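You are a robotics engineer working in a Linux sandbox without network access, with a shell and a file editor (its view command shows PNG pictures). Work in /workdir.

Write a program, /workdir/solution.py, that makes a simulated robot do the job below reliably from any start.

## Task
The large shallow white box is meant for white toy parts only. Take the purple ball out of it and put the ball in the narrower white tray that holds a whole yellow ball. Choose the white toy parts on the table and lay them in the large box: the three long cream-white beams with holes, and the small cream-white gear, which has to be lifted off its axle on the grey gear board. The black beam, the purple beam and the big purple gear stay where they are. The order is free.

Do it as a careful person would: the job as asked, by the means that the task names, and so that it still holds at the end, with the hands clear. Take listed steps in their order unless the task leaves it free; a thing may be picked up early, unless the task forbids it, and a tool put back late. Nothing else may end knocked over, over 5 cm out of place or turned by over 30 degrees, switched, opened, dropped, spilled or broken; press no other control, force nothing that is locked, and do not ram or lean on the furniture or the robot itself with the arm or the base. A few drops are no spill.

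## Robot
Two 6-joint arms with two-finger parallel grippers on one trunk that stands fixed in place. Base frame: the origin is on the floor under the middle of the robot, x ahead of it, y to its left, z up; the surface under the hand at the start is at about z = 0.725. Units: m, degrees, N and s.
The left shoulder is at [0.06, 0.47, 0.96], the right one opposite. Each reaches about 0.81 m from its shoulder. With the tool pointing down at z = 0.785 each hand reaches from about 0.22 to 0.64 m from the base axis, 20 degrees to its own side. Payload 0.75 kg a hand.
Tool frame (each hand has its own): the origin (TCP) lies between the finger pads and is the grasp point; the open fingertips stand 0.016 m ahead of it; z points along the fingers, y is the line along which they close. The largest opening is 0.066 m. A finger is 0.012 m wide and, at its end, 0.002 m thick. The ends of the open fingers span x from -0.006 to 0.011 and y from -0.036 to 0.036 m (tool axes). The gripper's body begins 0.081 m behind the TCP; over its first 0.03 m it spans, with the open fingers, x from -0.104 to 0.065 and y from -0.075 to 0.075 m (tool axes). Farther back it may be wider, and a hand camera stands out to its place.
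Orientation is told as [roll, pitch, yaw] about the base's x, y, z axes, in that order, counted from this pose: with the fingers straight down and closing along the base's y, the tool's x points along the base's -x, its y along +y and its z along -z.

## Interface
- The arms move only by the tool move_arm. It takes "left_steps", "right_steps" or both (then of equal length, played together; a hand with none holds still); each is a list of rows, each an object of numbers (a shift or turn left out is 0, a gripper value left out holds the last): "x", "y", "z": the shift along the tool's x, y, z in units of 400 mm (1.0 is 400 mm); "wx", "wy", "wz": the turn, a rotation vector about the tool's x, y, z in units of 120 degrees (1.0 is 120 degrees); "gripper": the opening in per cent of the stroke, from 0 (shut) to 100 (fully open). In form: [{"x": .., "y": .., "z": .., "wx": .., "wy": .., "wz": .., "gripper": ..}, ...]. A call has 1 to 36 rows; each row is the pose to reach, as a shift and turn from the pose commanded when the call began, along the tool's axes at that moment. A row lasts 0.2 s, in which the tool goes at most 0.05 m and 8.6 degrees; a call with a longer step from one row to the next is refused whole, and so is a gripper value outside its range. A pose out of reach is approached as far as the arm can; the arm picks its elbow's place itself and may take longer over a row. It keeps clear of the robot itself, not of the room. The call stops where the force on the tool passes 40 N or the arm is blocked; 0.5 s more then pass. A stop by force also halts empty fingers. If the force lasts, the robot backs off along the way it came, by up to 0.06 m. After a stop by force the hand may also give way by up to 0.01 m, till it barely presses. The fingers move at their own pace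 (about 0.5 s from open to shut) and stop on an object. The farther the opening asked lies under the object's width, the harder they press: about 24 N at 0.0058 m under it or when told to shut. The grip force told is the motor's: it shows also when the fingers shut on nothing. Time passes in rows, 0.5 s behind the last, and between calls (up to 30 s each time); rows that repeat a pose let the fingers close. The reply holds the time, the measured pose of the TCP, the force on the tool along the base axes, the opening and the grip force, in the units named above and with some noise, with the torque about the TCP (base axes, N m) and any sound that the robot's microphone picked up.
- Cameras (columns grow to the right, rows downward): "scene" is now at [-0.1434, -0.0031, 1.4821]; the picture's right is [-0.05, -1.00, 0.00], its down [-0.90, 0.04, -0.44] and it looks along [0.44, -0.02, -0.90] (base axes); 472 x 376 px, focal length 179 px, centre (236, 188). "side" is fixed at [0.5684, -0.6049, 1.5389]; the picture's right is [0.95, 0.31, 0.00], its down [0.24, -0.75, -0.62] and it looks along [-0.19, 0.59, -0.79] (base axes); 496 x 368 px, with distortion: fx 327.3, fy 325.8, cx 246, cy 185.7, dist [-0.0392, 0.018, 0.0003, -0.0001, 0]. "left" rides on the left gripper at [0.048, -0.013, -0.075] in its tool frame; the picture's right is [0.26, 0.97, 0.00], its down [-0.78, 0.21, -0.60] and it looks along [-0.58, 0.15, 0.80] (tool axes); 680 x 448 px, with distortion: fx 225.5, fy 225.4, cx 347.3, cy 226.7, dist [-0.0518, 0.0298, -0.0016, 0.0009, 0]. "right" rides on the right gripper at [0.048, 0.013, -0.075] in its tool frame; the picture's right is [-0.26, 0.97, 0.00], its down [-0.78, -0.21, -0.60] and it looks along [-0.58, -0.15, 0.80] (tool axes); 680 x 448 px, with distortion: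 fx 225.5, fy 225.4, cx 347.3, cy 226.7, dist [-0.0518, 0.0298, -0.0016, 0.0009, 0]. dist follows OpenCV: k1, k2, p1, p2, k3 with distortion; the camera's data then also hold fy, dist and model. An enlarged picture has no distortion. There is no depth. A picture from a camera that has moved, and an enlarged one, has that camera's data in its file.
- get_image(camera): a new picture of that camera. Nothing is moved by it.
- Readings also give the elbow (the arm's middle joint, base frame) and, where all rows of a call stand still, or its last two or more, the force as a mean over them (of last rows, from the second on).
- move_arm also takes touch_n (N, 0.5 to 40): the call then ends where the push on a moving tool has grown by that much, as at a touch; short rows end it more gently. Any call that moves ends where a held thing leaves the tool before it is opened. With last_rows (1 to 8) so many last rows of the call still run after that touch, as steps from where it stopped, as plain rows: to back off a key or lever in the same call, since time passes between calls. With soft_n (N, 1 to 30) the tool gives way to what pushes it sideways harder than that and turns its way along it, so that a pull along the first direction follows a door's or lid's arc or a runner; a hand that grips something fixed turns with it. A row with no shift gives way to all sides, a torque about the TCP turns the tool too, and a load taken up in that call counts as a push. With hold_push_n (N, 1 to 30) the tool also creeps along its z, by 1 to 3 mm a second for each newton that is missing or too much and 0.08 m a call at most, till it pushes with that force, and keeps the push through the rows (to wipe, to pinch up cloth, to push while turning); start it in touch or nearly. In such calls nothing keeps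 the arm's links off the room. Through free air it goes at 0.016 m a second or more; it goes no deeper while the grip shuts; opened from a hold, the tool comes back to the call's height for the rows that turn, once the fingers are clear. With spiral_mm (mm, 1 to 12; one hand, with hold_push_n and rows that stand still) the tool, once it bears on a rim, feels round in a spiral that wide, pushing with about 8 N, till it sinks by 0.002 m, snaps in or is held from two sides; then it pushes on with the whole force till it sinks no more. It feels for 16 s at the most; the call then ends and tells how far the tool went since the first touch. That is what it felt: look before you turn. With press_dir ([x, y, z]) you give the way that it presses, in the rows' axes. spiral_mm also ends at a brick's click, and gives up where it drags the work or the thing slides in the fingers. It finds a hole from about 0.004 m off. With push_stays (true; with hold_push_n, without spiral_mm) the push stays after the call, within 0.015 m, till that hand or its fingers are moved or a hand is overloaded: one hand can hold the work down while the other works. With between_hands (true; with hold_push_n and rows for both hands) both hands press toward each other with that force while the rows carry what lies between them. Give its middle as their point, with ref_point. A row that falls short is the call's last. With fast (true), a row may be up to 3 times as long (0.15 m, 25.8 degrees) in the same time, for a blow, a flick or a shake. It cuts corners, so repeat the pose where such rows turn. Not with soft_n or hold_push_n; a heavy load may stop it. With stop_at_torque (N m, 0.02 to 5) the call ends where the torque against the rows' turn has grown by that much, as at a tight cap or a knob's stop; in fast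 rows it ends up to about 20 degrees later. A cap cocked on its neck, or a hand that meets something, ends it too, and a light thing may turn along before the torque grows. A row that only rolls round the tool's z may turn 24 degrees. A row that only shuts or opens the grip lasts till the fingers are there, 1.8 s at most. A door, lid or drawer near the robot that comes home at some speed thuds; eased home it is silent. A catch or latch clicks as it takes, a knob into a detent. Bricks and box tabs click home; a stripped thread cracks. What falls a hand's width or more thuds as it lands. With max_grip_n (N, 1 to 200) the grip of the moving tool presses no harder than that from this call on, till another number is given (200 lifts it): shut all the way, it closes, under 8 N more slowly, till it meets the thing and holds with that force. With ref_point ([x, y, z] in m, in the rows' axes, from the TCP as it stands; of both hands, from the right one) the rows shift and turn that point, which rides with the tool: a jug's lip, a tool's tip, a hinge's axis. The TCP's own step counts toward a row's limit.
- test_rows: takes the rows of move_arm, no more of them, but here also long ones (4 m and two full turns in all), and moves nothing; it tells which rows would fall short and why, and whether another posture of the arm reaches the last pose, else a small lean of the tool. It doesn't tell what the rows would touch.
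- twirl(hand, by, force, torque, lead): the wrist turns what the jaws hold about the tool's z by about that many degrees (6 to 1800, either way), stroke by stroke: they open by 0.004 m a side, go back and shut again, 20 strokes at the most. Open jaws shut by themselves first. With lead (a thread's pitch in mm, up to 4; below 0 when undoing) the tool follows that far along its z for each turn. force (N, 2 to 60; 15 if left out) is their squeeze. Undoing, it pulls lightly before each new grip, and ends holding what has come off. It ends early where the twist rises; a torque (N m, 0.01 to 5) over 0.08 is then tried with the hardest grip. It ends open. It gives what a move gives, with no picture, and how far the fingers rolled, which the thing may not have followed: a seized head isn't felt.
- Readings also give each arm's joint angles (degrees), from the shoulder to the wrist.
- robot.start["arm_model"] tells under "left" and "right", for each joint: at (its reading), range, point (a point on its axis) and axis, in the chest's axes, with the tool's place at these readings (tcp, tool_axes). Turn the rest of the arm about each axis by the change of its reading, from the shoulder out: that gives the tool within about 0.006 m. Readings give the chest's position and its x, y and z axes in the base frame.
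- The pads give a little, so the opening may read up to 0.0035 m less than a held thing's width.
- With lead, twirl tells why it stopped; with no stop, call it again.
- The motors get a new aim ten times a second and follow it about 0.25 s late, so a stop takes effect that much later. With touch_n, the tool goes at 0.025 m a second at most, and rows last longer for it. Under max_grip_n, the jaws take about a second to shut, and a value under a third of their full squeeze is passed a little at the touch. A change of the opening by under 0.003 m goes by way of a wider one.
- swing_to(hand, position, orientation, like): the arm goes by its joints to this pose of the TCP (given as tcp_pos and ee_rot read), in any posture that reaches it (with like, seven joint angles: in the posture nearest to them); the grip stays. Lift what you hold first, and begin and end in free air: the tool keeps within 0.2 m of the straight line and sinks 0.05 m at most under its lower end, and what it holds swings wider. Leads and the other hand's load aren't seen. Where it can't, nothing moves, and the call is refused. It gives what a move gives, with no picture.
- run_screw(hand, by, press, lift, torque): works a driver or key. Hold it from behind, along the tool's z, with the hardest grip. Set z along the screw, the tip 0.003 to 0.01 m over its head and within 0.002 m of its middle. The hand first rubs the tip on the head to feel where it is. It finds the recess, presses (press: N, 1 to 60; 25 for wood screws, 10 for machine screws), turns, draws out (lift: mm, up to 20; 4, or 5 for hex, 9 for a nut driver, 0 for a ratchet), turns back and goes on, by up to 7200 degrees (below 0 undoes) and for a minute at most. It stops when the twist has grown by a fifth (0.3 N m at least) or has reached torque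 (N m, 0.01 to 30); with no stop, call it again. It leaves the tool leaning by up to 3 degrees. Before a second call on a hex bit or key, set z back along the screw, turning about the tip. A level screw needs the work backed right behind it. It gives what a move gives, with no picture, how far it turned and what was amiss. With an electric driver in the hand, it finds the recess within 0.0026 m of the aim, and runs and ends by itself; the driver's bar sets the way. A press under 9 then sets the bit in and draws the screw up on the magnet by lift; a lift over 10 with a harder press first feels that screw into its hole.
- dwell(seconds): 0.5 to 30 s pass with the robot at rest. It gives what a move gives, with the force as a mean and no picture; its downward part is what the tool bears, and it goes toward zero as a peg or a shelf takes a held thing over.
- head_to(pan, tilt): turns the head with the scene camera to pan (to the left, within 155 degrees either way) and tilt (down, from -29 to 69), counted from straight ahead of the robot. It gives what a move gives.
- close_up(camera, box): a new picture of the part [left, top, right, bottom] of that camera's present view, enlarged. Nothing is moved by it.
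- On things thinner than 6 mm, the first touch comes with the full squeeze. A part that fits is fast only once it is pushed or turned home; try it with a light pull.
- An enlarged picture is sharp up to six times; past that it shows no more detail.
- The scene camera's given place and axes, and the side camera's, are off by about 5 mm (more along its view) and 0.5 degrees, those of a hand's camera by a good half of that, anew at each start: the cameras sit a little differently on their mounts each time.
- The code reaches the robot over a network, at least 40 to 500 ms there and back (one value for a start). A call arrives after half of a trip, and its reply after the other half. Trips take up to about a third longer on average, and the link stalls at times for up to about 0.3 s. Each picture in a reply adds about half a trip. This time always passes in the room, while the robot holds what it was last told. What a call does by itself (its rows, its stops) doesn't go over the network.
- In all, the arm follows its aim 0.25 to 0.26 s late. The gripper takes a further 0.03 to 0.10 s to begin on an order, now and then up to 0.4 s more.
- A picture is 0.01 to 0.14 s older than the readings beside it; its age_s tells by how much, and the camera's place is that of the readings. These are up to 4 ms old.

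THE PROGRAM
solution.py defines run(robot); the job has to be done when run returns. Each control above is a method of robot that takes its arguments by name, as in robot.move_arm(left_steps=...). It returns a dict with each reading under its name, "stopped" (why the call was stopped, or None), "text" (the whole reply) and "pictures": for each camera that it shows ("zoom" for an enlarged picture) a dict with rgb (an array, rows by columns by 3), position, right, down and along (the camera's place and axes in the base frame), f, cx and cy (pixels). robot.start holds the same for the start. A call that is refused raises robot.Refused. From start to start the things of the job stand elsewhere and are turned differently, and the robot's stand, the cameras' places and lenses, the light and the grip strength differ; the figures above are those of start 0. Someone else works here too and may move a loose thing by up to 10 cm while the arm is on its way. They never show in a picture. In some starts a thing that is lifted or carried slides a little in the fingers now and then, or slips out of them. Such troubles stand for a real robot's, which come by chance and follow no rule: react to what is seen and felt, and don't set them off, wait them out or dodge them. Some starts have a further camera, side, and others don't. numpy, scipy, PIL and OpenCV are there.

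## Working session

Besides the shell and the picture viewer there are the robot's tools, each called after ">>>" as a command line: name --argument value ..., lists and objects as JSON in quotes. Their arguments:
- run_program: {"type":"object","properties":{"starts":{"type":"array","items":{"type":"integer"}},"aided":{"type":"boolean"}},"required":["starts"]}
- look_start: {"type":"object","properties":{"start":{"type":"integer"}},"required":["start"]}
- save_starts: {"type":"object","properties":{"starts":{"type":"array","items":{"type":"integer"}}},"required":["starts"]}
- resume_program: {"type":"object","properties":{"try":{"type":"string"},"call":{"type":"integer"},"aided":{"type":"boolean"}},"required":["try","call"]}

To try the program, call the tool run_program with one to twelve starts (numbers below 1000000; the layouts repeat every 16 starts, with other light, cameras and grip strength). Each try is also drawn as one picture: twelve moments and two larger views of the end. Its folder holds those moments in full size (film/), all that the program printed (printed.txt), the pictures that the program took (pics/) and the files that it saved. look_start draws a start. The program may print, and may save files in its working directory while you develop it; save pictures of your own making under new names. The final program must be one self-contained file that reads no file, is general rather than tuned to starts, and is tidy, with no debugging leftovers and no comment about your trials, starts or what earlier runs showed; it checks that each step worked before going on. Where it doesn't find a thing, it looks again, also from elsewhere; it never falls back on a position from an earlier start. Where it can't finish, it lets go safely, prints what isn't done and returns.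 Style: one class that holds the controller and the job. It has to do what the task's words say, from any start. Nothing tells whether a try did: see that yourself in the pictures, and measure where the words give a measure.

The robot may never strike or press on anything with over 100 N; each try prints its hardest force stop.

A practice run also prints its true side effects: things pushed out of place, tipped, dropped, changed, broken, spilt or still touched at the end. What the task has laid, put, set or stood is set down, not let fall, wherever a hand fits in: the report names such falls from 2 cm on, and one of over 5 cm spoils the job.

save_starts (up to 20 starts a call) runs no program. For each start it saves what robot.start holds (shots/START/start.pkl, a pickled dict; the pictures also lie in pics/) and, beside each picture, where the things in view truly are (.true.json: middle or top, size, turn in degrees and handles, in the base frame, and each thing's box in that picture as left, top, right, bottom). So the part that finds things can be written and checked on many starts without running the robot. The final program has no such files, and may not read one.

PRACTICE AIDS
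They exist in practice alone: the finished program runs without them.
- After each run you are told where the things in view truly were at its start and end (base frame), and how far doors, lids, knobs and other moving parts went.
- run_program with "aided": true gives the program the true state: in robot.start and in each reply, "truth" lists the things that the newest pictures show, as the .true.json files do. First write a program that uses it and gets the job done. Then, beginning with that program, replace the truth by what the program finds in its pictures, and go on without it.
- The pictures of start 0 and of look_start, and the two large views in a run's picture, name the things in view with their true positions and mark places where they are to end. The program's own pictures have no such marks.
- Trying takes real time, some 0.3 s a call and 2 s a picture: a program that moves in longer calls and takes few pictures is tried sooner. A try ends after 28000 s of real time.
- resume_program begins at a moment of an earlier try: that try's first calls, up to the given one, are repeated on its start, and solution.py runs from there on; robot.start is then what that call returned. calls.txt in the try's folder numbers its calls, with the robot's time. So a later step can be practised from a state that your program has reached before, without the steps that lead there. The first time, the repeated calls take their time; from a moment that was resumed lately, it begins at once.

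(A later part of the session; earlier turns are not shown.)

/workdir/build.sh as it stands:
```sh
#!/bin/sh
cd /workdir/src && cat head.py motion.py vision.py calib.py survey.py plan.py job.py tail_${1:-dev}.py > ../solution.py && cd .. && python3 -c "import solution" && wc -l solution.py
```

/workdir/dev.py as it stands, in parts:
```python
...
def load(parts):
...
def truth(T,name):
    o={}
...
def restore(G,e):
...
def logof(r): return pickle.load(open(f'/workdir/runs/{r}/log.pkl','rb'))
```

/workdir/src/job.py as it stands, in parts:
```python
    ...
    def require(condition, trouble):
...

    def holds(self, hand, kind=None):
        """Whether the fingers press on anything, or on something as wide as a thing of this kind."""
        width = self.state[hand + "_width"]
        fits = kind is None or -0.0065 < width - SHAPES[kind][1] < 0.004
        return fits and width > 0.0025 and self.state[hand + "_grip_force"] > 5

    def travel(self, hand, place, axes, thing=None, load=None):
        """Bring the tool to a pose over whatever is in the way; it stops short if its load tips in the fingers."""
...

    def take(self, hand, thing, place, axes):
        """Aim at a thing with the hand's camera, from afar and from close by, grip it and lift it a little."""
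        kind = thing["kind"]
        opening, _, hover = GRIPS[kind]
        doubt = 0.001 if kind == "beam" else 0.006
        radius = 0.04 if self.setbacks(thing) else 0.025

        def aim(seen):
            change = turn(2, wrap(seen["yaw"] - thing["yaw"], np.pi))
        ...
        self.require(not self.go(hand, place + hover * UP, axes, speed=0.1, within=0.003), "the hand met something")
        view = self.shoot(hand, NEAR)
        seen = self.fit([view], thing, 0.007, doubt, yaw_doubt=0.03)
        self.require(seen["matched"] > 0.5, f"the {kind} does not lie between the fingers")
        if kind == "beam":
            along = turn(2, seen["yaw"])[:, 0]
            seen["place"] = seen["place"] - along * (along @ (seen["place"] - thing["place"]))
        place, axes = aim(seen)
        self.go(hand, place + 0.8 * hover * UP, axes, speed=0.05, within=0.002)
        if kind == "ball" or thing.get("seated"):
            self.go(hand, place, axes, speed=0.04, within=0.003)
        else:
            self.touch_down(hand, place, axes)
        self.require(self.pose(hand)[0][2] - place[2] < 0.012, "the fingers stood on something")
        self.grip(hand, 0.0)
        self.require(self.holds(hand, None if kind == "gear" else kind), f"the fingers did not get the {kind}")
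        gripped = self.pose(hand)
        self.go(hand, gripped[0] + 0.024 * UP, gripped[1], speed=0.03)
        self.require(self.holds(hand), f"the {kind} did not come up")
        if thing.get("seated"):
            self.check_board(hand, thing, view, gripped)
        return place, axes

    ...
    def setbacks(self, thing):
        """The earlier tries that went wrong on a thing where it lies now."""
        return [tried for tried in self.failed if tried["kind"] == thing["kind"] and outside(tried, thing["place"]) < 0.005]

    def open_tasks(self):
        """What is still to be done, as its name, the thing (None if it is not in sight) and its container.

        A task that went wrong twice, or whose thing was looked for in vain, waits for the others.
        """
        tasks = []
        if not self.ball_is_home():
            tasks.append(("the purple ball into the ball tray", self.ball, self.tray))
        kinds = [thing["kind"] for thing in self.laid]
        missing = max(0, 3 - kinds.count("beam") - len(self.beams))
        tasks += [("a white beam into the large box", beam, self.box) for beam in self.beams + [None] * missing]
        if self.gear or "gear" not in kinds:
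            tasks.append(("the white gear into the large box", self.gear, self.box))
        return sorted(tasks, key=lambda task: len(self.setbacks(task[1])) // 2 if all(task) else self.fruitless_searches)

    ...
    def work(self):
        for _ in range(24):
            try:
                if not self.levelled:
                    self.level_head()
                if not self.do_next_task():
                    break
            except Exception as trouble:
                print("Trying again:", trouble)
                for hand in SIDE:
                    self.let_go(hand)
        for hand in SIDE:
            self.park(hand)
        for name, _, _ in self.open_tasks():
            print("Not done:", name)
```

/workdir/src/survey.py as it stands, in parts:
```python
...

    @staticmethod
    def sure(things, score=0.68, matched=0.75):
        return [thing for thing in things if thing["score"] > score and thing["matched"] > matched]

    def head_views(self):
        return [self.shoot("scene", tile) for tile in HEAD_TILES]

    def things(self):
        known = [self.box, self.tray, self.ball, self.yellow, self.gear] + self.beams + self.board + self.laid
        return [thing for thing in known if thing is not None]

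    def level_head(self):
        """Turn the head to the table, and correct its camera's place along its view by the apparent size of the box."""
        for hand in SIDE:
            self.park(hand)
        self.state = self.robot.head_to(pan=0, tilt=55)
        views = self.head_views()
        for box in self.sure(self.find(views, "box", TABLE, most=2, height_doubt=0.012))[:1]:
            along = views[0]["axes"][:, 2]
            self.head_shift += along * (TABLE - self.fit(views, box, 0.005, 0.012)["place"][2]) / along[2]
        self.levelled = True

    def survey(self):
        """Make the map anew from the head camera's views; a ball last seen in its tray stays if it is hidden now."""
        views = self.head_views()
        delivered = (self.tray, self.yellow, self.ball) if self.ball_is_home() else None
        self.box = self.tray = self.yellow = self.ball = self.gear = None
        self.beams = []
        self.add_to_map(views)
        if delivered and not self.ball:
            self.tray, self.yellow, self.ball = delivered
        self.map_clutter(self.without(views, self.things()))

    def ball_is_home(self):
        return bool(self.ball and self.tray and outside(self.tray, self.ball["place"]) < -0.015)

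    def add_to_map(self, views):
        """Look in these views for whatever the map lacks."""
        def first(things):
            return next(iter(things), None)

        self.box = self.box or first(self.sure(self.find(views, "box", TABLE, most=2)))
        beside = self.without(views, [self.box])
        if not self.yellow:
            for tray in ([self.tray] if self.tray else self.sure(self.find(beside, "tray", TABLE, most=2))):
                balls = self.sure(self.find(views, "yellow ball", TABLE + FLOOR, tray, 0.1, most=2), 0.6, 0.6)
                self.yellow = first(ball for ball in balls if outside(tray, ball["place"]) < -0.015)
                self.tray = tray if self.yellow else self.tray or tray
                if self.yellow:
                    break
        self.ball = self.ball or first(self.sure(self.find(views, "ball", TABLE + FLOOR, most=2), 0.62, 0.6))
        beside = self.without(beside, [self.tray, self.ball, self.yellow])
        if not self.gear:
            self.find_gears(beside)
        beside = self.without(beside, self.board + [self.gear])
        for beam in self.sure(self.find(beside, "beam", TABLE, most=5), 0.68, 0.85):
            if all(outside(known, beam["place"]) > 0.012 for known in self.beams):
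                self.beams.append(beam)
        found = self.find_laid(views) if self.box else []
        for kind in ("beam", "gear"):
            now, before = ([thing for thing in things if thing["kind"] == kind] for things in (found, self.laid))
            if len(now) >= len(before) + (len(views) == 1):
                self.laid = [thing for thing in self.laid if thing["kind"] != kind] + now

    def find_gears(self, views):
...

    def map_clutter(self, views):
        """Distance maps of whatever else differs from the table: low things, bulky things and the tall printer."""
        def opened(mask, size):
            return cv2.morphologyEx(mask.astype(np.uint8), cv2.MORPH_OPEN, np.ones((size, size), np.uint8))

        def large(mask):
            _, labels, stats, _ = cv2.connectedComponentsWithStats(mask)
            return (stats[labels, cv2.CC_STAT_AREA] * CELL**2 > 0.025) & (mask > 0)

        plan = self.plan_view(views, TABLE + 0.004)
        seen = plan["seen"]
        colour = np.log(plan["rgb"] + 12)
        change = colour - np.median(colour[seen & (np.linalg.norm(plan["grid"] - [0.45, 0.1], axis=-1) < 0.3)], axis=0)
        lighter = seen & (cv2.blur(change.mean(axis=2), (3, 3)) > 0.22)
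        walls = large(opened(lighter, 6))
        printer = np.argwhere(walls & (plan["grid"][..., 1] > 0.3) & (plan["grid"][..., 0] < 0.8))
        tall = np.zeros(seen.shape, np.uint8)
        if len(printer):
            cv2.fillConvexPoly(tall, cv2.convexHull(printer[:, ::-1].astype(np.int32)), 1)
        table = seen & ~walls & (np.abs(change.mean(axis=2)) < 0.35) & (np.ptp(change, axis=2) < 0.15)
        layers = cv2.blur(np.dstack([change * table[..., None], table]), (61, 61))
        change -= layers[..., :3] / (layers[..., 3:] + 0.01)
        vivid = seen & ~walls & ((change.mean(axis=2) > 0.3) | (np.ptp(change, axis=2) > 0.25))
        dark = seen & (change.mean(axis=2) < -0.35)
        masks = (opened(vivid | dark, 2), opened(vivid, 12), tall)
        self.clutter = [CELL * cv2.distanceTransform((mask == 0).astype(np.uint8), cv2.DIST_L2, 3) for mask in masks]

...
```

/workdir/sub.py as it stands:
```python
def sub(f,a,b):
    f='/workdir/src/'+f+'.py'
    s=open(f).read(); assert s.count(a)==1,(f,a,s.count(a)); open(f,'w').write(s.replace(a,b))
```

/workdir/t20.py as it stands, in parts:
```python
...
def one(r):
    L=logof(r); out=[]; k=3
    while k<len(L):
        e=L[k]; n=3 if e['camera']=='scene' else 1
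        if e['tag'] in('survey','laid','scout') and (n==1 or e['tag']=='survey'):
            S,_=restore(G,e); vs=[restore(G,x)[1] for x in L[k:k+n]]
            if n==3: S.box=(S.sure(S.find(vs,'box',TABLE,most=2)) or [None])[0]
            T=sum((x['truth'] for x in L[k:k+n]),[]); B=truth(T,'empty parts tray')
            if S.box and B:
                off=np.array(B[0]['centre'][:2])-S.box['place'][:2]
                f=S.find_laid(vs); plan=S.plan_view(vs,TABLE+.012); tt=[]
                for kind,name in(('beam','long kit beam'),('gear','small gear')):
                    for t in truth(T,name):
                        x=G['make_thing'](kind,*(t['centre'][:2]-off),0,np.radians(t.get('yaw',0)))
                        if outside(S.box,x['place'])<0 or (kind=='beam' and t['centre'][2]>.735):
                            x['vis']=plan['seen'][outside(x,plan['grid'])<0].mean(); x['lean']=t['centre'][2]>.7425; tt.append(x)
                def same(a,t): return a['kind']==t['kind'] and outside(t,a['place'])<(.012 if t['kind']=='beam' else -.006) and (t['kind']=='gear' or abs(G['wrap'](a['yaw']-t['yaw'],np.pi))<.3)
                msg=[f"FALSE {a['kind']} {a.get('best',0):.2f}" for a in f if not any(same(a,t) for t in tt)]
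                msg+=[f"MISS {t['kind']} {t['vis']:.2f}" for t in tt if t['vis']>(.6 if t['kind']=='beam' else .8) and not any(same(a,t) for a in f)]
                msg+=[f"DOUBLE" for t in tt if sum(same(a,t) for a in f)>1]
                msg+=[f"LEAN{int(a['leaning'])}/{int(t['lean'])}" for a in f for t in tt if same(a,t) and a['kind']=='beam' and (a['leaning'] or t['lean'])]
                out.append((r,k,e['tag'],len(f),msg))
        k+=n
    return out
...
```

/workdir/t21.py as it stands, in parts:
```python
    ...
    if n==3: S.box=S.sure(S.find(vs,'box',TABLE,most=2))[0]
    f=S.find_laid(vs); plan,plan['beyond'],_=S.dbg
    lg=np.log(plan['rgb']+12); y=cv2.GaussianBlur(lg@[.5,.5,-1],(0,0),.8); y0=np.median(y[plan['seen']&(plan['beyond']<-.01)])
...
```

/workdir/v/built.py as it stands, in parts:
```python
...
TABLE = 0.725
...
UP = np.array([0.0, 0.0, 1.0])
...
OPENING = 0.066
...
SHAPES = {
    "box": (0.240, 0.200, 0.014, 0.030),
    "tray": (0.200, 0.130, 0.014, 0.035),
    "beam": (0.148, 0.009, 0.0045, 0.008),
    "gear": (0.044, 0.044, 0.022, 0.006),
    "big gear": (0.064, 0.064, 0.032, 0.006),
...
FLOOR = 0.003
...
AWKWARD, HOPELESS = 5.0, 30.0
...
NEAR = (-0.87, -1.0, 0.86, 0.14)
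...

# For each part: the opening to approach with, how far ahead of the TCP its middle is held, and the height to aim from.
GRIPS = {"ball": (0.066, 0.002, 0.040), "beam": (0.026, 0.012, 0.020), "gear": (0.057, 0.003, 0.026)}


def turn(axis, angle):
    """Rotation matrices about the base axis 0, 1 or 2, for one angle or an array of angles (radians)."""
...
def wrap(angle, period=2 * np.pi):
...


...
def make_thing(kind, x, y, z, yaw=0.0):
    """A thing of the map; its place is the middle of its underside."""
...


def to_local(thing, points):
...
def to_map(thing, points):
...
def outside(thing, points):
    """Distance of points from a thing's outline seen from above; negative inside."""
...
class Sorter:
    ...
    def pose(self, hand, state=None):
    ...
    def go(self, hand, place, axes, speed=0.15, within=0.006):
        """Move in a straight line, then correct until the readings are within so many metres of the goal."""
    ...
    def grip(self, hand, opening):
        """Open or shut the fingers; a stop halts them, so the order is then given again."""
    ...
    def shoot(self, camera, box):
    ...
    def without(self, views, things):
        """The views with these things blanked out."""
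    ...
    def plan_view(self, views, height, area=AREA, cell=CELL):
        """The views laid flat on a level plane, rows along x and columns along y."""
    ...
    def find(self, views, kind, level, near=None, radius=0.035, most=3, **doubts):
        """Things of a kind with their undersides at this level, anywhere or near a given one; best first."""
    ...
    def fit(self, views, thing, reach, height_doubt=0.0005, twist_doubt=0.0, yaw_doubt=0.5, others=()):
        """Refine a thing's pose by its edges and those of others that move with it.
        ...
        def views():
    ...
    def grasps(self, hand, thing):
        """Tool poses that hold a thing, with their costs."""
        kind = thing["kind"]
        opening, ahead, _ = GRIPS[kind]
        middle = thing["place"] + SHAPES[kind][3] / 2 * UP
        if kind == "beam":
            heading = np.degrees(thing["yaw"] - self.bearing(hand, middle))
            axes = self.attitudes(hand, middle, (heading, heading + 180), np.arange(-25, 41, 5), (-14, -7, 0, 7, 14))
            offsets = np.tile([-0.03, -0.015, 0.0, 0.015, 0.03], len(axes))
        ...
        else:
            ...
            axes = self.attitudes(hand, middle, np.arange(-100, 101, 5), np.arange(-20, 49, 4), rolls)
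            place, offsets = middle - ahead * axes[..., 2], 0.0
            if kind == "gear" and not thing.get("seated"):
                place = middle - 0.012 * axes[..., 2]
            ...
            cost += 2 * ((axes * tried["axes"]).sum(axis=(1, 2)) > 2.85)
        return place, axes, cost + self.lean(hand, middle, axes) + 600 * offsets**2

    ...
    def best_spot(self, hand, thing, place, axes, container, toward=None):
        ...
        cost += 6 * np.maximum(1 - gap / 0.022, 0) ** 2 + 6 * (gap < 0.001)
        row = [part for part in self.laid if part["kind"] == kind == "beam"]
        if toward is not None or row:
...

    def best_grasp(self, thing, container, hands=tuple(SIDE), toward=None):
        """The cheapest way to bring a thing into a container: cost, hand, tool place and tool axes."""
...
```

View /workdir/v/a.png

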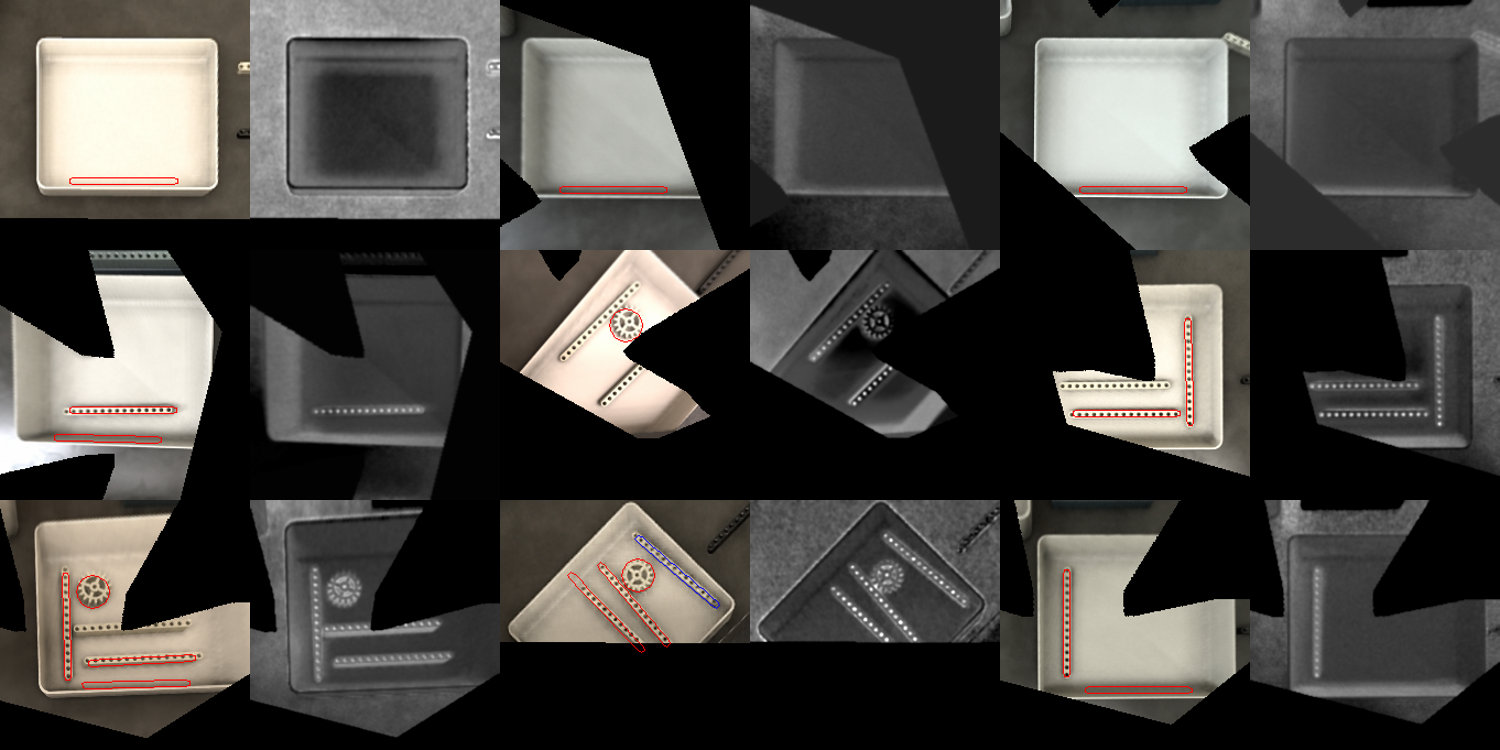

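```bash
cd /workdir && python3 - <<'EOF'
s=open('src/survey.py').read()
a=s.index('    @staticmethod\n    def ridge'); b=s.index('    def map_clutter')
new='''    @staticmethod
    def ridge(image, yaw, cells=6.3):
        """How far an image stands above its values so many cells to both sides of a line that lies at this yaw."""
        step = (cells * turn(2, yaw)[:2, 1]).round().astype(int)
        return image - np.maximum(np.roll(image, step, (0, 1)), np.roll(image, -step, (0, 1)))

    def find_laid(self, views):
        """The parts in the white box, told from its floor by their holes and tint; a beam on the rim is marked so."""
        middle, cell = self.box["place"][:2], 0.0015
        plan = self.plan_view(views, TABLE + FLOOR + 0.006, (middle[:, None] + [-0.17, 0.17]).ravel(), cell)
        grid, eye, colour = plan["grid"], views[0]["place"], np.log(plan["rgb"] + 12)
        at_rim = (eye[2] - TABLE - SHAPES["box"][3]) / (eye[2] - plan["height"])
        beyond = outside(self.box, eye[:2] + at_rim * (grid - eye[:2]))
        floor = plan["seen"] & (beyond < -0.005) & (outside(self.box, grid) < -0.007)
        disc = cv2.getStructuringElement(cv2.MORPH_ELLIPSE, (7, 7))
        light = np.where(plan["seen"], colour.mean(axis=2), np.nan)
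        tint = cv2.GaussianBlur(np.where(plan["seen"], colour @ [0.5, 0.5, -1.0], np.nan), (5, 5), 1.0)
        holes = np.min([self.ridge(-light, yaw, 3) for yaw in np.arange(4) * np.pi / 4], axis=0) > 0.1
        holes = cv2.dilate((holes & floor).astype(np.uint8), np.ones((4, 4), np.uint8)) > 0
        marks = {yaw: holes | (self.ridge(np.where(floor, tint, np.nan), yaw) > 0.018)
                 for yaw in np.radians(np.arange(0, 180, 1.5))}
        found = []
        for _ in range(3):
            best, beam = 0, None
            for yaw, marked in marks.items():
                points = grid[marked & floor]
                lanes = ((points - middle) @ turn(2, yaw)[:2, 1] / 0.002 + 100).astype(int)
                votes = np.convolve(np.bincount(lanes, minlength=200), [1, 2, 2, 1], "same")
                if votes.max() > best:
                    best = votes.max()
                    beam = make_thing("beam", *points[np.abs(lanes - votes.argmax()) < 3].mean(axis=0), TABLE + FLOOR, yaw)
            if best * cell**2 / 0.012 > 0.06:
                lane = (np.abs(to_local(beam, grid)) < [0.11, 0.004]).all(axis=2)
                up_the_wall = self.ridge(tint, beam["yaw"])[lane & (np.abs(beyond + 0.012) < 0.007)] > 0.018
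                over_the_rim = self.ridge(light, beam["yaw"])[lane & (np.abs(beyond - 0.004) < 0.004)] > 0.1
                found.append(dict(beam, best=best * cell**2 / 0.012, leaning=up_the_wall.sum() > 15 and over_the_rim.sum() > 4))
                floor &= outside(beam, grid) > 0.004
        gaps = cv2.morphologyEx(np.where(floor, light, 0), cv2.MORPH_BLACKHAT, disc) > 0.13
        rough = cv2.morphologyEx((floor & gaps).astype(np.uint8), cv2.MORPH_CLOSE, disc)
        depth = cell * cv2.distanceTransform(rough, cv2.DIST_L2, 5)
        if depth.max() > 0.013:
            found.append(make_thing("gear", *grid.reshape(-1, 2)[depth.argmax()], TABLE + FLOOR))
        self.dbg = plan, beyond, tint
        return found

'''
open('src/survey.py','w').write(s[:a]+new+s[b:])
EOF
time OMP_NUM_THREADS=1 python3 t20.py 017 019 011
```

```text
356 views 572 found
Counter({('survey', 'LEAN1/1'): 13, ('survey', 'MISS gear'): 8, ('laid', 'FALSE gear'): 3, ('laid', 'FALSE beam'): 3, ('laid', 'MISS gear'): 2, ('laid', 'LEAN1/0'): 2, ('laid', 'DOUBLE'): 1, ('laid', 'LEAN0/1'): 1, ('laid', 'MISS beam'): 1, ('scout', 'FALSE beam'): 1, ('scout', 'FALSE gear'): 1, ('scout', 'MISS gear'): 1})
011_13 30 laid FALSE gear 0.00 MISS gear 1.00 | 011_13 39 laid FALSE gear 0.00 | 011_13 58 survey MISS gear 1.00 | 011_4 57 laid FALSE beam 0.15 FALSE beam 0.09 FALSE gear 0.00 MISS gear 1.00 LEAN1/0 | 017_23 52 laid DOUBLE | 019_0 45 survey LEAN1/1 | 019_0 58 survey LEAN1/1 | 019_3 67 survey LEAN1/1 | 019_3 71 survey LEAN1/1 | 019_3 75 survey LEAN1/1 | 019_3 79 survey LEAN1/1 | 019_3 92 laid LEAN0/1 | 019_3 93 survey MISS gear 1.00 LEAN1/1 | 019_3 97 survey MISS gear 1.00 LEAN1/1 | 019_3 101 survey MISS gear 1.00 LEAN1/1 | 019_3 105 survey MISS gear 1.00 LEAN1/1 | 019_3 109 survey MISS gear 1.00 LEAN1/1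 | 019_3 113 survey MISS gear 1.00 LEAN1/1 | 019_3 117 survey MISS gear 1.00 LEAN1/1 | 019_4 37 laid FALSE beam 0.15 MISS beam 1.00 | 019_4 78 laid LEAN1/0 | 019_4 83 scout FALSE beam 0.06 | 019_4 85 scout FALSE gear 0.00 MISS gear 1.00 | 
real	1m53.915s
user	3m4.289s
sys	0m9.970s
```

```bash
cd /workdir && python3 t21.py 011_13_58 019_3_93 019_4_83 019_4_37 019_4_78 011_4_57
```

```text
(no output)
```

View /workdir/v/a.png

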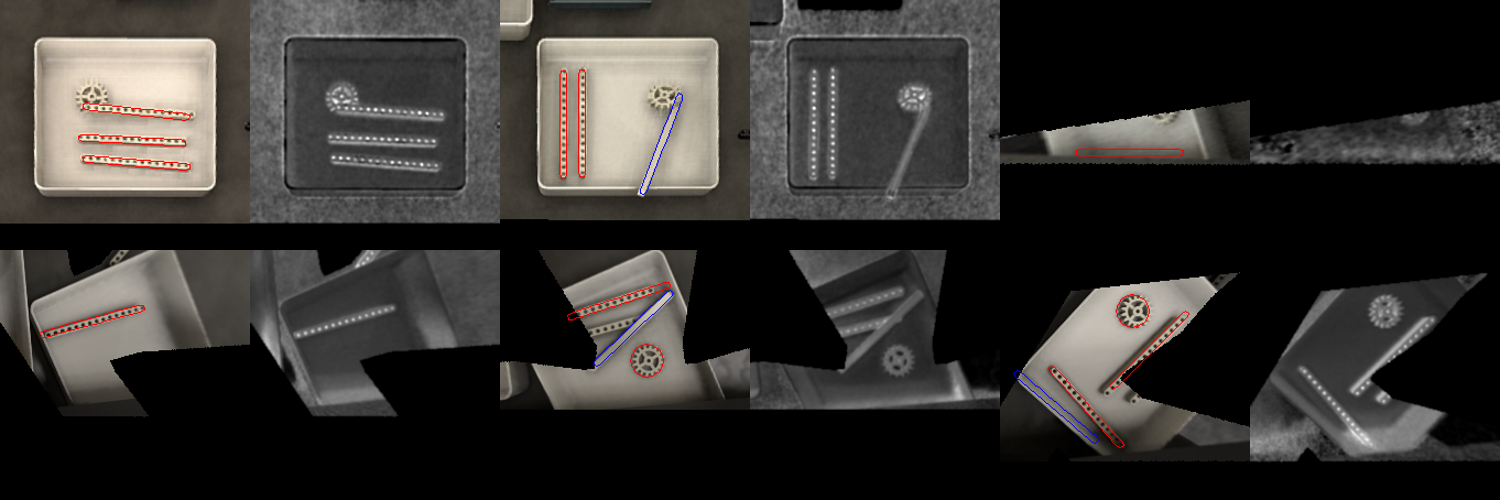

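```bash
cd /workdir && python3 - <<'EOF'
from sub import sub
s=open('src/survey.py').read()
a=s.index('    def find_laid(self, views):'); b=s.index('    def map_clutter')
new='''    def box_view(self, views):
        """A plan view of the box with its lightness, its cream tint, the free floor and each cell's way beyond the rim."""
        area = (self.box["place"][:2, None] + [-0.17, 0.17]).ravel()
        plan = self.plan_view(views, TABLE + FLOOR + 0.006, area, 0.0015)
        eye, colour = views[0]["place"], np.where(plan["seen"][..., None], np.log(plan["rgb"] + 12), np.nan)
        at_rim = (eye[2] - TABLE - SHAPES["box"][3]) / (eye[2] - plan["height"])
        beyond = outside(self.box, eye[:2] + at_rim * (plan["grid"] - eye[:2]))
        return dict(plan, light=colour.mean(axis=2), tint=cv2.GaussianBlur(colour @ [0.5, 0.5, -1.0], (5, 5), 1.0),
                    floor=plan["seen"] & (beyond < -0.005) & (outside(self.box, plan["grid"]) < -0.007), beyond=beyond)

    def find_laid(self, views):
        """The parts in the white box, told from its smooth floor by their holes and their tint."""
        plan = self.box_view(views)
        grid, floor, cell = plan["grid"], plan["floor"], plan["cell"]
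        holes = np.min([self.ridge(-plan["light"], yaw, 3) for yaw in np.arange(4) * np.pi / 4], axis=0) > 0.1
        holes = cv2.dilate((holes & floor).astype(np.uint8), np.ones((4, 4), np.uint8)) > 0
        marks = {yaw: holes | (self.ridge(np.where(floor, plan["tint"], np.nan), yaw) > 0.018)
                 for yaw in np.radians(np.arange(0, 180, 1.5))}
        found = []
        for _ in range(3):
            lanes = (self.fullest_lane(grid[marked & floor], yaw) for yaw, marked in marks.items())
            votes, points, yaw = max(lanes, key=lambda lane: lane[0])
            if votes * cell**2 / 0.006 > 0.065:
                found.append(self.beam_in_box(plan, points, yaw))
                floor &= outside(found[-1], grid) > 0.004
        disc = cv2.getStructuringElement(cv2.MORPH_ELLIPSE, (7, 7))
        gaps = cv2.morphologyEx(np.where(floor, plan["light"], 0), cv2.MORPH_BLACKHAT, disc) > 0.13
        rough = cv2.morphologyEx((floor & gaps).astype(np.uint8), cv2.MORPH_CLOSE, disc)
        depth = cell * cv2.distanceTransform(rough, cv2.DIST_L2, 5)
        if depth.max() > 0.0115:
            found.append(make_thing("gear", *grid.reshape(-1, 2)[depth.argmax()], TABLE + FLOOR))
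        return found

    def fullest_lane(self, points, yaw):
        """The strip of 6 mm at this yaw that holds the most of these points: their number, the points and the yaw."""
        lanes = ((points - self.box["place"][:2]) @ turn(2, yaw)[:2, 1] / 0.002 + 100).astype(int)
        votes = np.convolve(np.bincount(lanes, minlength=200), [0.5, 1, 1, 0.5], "same")
        return votes.max(), points[np.abs(lanes - votes.argmax()) < 3], yaw

    def beam_in_box(self, plan, points, yaw):
        """The beam that covers these points; it is leaning if it goes on up the wall and over the rim."""
        beam = make_thing("beam", *points.mean(axis=0), TABLE + FLOOR, yaw)
        along, across = np.moveaxis(to_local(beam, plan["grid"]), -1, 0)
        lane = (np.abs(along) < 0.11) & (np.abs(across) < 0.004)
        wall = lane & (np.abs(plan["beyond"] + 0.012) < 0.007) & (self.ridge(plan["tint"], yaw) > 0.018)
        rim = lane & (np.abs(plan["beyond"] - 0.004) < 0.004) & (self.ridge(plan["light"], yaw) > 0.1)
        if wall.sum() > 15 and rim.sum() > 4:
            upward = np.sign(along[rim].mean())
            low_end = np.percentile(upward * to_local(beam, points)[:, 0], 2)
            beam.update(place=to_map(beam, np.array([upward * (low_end + 0.068), 0.0, 0.0])), leaning=True)
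        return beam

'''
open('src/survey.py','w').write(s[:a]+new+s[b:])
sub('survey','''        for beam in self.sure(self.find(beside, "beam", TABLE, most=5), 0.68, 0.85):
            if all(outside(known, beam["place"]) > 0.012 for known in self.beams):
                self.beams.append(beam)
        found = self.find_laid(views) if self.box else []
        for kind in ("beam", "gear"):
            now, before = ([thing for thing in things if thing["kind"] == kind] for things in (found, self.laid))
            if len(now) >= len(before) + (len(views) == 1):
                self.laid = [thing for thing in self.laid if thing["kind"] != kind] + now
''','''        if self.box:
            self.update_laid(self.find_laid(views), from_head=len(views) > 1)
        for beam in self.sure(self.find(beside, "beam", TABLE, most=5), 0.68, 0.85):
            if all(outside(known, beam["place"]) > 0.012 for known in self.beams + self.laid):
                self.beams.append(beam)

    def update_laid(self, found, from_head):
        """Take over what a view shows in the box, unless it shows fewer parts than are known to lie there."""
        for kind in ("beam", "gear"):
            now = [dict(part, leaning=from_head and part.get("leaning")) for part in found if part["kind"] == kind]
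            others = [part for part in self.laid if part["kind"] != kind]
            gain = len(now) + len(others) - len(self.laid)
            if gain > 0 or (gain == 0 and from_head):
                self.laid = others + now
''')
sub('plan','''            place, offsets = middle - ahead * axes[..., 2], 0.0
''','''            slides = (-0.007, 0.0, 0.007) if kind == "ball" else (0.0,)
            offsets, axes = np.tile(slides, len(axes)), np.repeat(axes, len(slides), axis=0)
            place = middle - ahead * axes[..., 2] + offsets[:, None] * axes[..., 1]
''')
sub('plan','''        if thing.get("seated"):
            tips = np.array(list(itertools.product((-0.006, 0.006), (-0.022, 0.022), (0.004, 0.016))))
''','''        tips = place[:, None] + [(0, -opening / 2, 0.016), (0, opening / 2, 0.016)] @ np.swapaxes(axes, 1, 2)
        for container in filter(None, (self.box, self.tray)):
            cost += HOPELESS * (outside(container, tips) * outside(container, middle) < 0).any(axis=1)
        if thing.get("seated"):
            tips = np.array(list(itertools.product((-0.006, 0.006), (-0.022, 0.022), (0.004, 0.016))))
''')
sub('plan','''+ 600 * offsets**2''','''+ (20000 if kind == "ball" else 600) * offsets**2''')
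sub('plan','''row = [part for part in self.laid if part["kind"] == kind == "beam"]''','''row = [part for part in self.laid if part["kind"] == kind == "beam" and not part.get("leaning")]''')
sub('job','''-0.0065 < width - SHAPES[kind][1] < 0.004''','''-0.0065 < width - SHAPES[kind][1] < (-0.0006 if kind == "ball" else 0.004)''')
s=open('src/job.py').read()
a=s.index('    def take(self'); b=s.index('        self.go(hand, place + 0.8 * hover')
new='''    def sight(self, hand, thing):
        """Find a thing of the map again with the hand's camera."""
        kind, views = thing["kind"], [self.shoot(hand, NEAR)]
        if thing.get("leaning"):
            found = [self.slid(beam, thing) for beam in self.find_laid(views)
                     if beam["kind"] == kind and abs(wrap(beam["yaw"] - thing["yaw"], np.pi)) < 0.3]
            found = [beam for beam in found if outside(thing, beam["place"]) < 0.015]
        else:
            views = self.without(views, [self.box] if kind == "beam" else [])
            radius = 0.04 if self.setbacks(thing) else 0.025
            found = self.find(views, kind, thing["place"][2], thing, radius, height_doubt=GRIPS[kind].height_doubt)
            found = self.sure(found, 0.6, 0.6)
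        self.require(found, f"the {kind} is not where the map has it")
        return min(found, key=lambda seen: np.linalg.norm(seen["place"] - thing["place"]))

    @staticmethod
    def slid(seen, beam):
        """A beam as seen, slid along itself to be level with where the map has it."""
        along = turn(2, seen["yaw"])[:, 0]
        return dict(seen, place=seen["place"] - along * (along @ (seen["place"] - beam["place"])))

    def take(self, hand, thing, place, axes):
        """Aim at a thing with the hand's camera, from afar and from close by, grip it and lift it a little."""
        kind = thing["kind"]
        opening, _, hover, height_doubt = GRIPS[kind]

        def aim(seen):
            angle = wrap(seen["yaw"] - thing["yaw"], np.pi)
            moved = seen["place"] + turn(2, angle) @ (place - thing["place"]), turn(2, angle) @ axes
            thing.update(place=seen["place"], yaw=thing["yaw"] + angle)
            return moved

        self.grip(hand, OPENING)
        self.travel(hand, place + axes @ [0.02 if kind == "beam" else 0.0, 0, -0.08], axes)
        place, axes = aim(self.sight(hand, thing))
        self.grip(hand, opening)
        hover += 0.02 if thing.get("leaning") else 0.0
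        self.require(not self.go(hand, place + hover * UP, axes, speed=0.1, within=0.003), "the hand met something")
        if not thing.get("leaning"):
            view = self.shoot(hand, NEAR)
            seen = self.fit([view], thing, 0.007, height_doubt, yaw_doubt=0.03)
            self.require(seen["matched"] > 0.5, f"the {kind} does not lie between the fingers")
            place, axes = aim(self.slid(seen, thing) if kind == "beam" else seen)
'''
open('src/job.py','w').write(s[:a]+new+s[b:])
sub('job','''        gripped = self.pose(hand)
        self.go(hand, gripped[0] + 0.024 * UP, gripped[1], speed=0.03)
        self.require(self.holds(hand), f"the {kind} did not come up")
''','''        self.laid = [part for part in self.laid if part is not thing]
        gripped = self.pose(hand)
        self.go(hand, gripped[0] + 0.024 * UP, gripped[1], speed=0.03)
        self.require(self.holds(hand), f"the {kind} did not come up")
''')
sub('job','''outside(tried, thing["place"]) < 0.005]''','''outside(tried, thing["place"]) < 0.01]''')
sub('job','''        missing = max(0, 3 - kinds.count("beam") - len(self.beams))
        tasks += [("a white beam into the large box", beam, self.box) for beam in self.beams + [None] * missing]
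''','''        missing = 3 - kinds.count("beam") - sum(len(self.setbacks(beam)) < 2 for beam in self.beams)
        beams = [part for part in self.laid if part.get("leaning")] + self.beams + [None] * missing
        tasks += [("a white beam into the large box", beam, self.box) for beam in beams]
''')
sub('job','''        for name, _, _ in self.open_tasks():
''','''        for name in dict.fromkeys(name for name, _, _ in self.open_tasks()):
''')
sub('head','''# For each part: the opening to approach with, how far ahead of the TCP its middle is held, and the height to aim from.
GRIPS = {"ball": (0.066, 0.002, 0.040), "beam": (0.026, 0.012, 0.020), "gear": (0.057, 0.003, 0.026)}
''','''# For each part: the opening to approach with, how far ahead of the TCP its middle is held, the height to aim from,
# and how far the hand's camera may put its height right.
Grip = collections.namedtuple("Grip", "opening ahead hover height_doubt")
GRIPS = {"ball": Grip(0.066, 0.002, 0.040, 0.006), "beam": Grip(0.026, 0.012, 0.020, 0.001),
         "gear": Grip(0.057, 0.003, 0.026, 0.006)}
''')
sub('plan','opening, ahead, _ = GRIPS[kind]','opening, ahead = GRIPS[kind][:2]')
s=open('t20.py').read().replace("a['leaning']","bool(a.get('leaning'))"); open('t20.py','w').write(s)
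s=open('t21.py').read().replace("plan,plan['beyond'],_=S.dbg","plan=S.box_view(vs)"); open('t21.py','w').write(s)
EOF
grep -n "def ridge" src/survey.py; ./build.sh fault; OMP_NUM_THREADS=1 python3 t20.py 017 019 011 | cut -c1-1200
python3 - <<'EOF'
from dev import *
np.set_printoptions(precision=3)
G=load(['head','motion','vision','calib','survey','plan','job'])
for r,k in(('019_start4',13),('019_start0',45),('019_start3',67)):
    L=logof(r); S,_=restore(G,L[k]); vs=[restore(G,e)[1] for e in L[k:k+3]]; S.head_views=lambda:vs; S.survey()
    n,t,c=S.open_tasks()[0]; t0=time.time(); cost,h,p,a=S.best_grasp(t,c)
    print(r,n,t['place'],np.degrees(t['yaw']).round(),round(cost,1),h,(p-t['place'])@a,np.degrees(np.arctan2(a[1,1],a[0,1])-c['yaw']).round(),round(time.time()-t0,1),[(x['centre'],x['yaw']) for x in truth(L[k]['truth'],'long kit beam') if x['centre'][2]>.74])
EOF
```

```text
95:    def ridge(image, yaw, cells=6.3):
1357 solution.py
356 views 572 found
Counter({('survey', 'LEAN1/1'): 13, ('laid', 'FALSE gear'): 3, ('laid', 'FALSE beam'): 3, ('laid', 'MISS gear'): 2, ('laid', 'LEAN1/0'): 2, ('survey', 'MISS gear'): 1, ('laid', 'DOUBLE'): 1, ('laid', 'LEAN0/1'): 1, ('laid', 'MISS beam'): 1, ('survey', 'MISS beam'): 1, ('scout', 'FALSE gear'): 1, ('scout', 'MISS gear'): 1})
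011_13 30 laid FALSE gear 0.00 MISS gear 1.00 | 011_13 39 laid FALSE gear 0.00 | 011_13 58 survey MISS gear 1.00 | 011_4 57 laid FALSE beam 0.00 FALSE beam 0.00 FALSE gear 0.00 MISS gear 1.00 LEAN1/0 | 017_23 52 laid DOUBLE | 019_0 45 survey LEAN1/1 | 019_0 58 survey LEAN1/1 | 019_3 67 survey LEAN1/1 | 019_3 71 survey LEAN1/1 | 019_3 75 survey LEAN1/1 | 019_3 79 survey LEAN1/1 | 019_3 92 laid LEAN0/1 | 019_3 93 survey LEAN1/1 | 019_3 97 survey LEAN1/1 | 019_3 101 survey LEAN1/1 | 019_3 105 survey LEAN1/1 | 019_3 109 survey LEAN1/1 | 019_3 113 survey LEAN1/1 | 019_3 117 survey LEAN1/1 | 019_4 37 laid FALSE beam 0.00 MISS beam 1.00 | 019_4 57 survey MISS beam 0.94 | 019_4 78 laid LEAN1/0 | 019_4 85 scout FALSE gear 0.00 MISS gear 1.00 | 
019_start4 the purple ball into the ball tray [0.304 0.051 0.728] -0.0 4.9 left [-0.005  0.007 -0.027] 81.0 0.3 []
019_start0 a white beam into the large box [ 0.341 -0.101  0.728] 29.0 1.4 right [-0.015 -0.    -0.016] 29.0 0.9 [([0.344, -0.1, 0.747], -147.0)]
019_start3 a white beam into the large box [ 0.325 -0.208  0.728] 156.0 1.6 right [ 0.     0.    -0.016] -24.0 0.9 [([0.334, -0.206, 0.749], -23.0)]
```

```bash
cd /workdir && python3 - <<'EOF'
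from sub import sub
sub('tail_fault',"not getattr(s,'just',False):","getattr(s,'just',None)!=k:")
sub('tail_fault',"s.just=True","s.just=k")
sub('tail_fault',"s.just=False","s.just=None")
sub('tail_fault',"SHIFTS=0.3","SHIFTS=0.1")
EOF
./build.sh fault
```

```text
1357 solution.py
```

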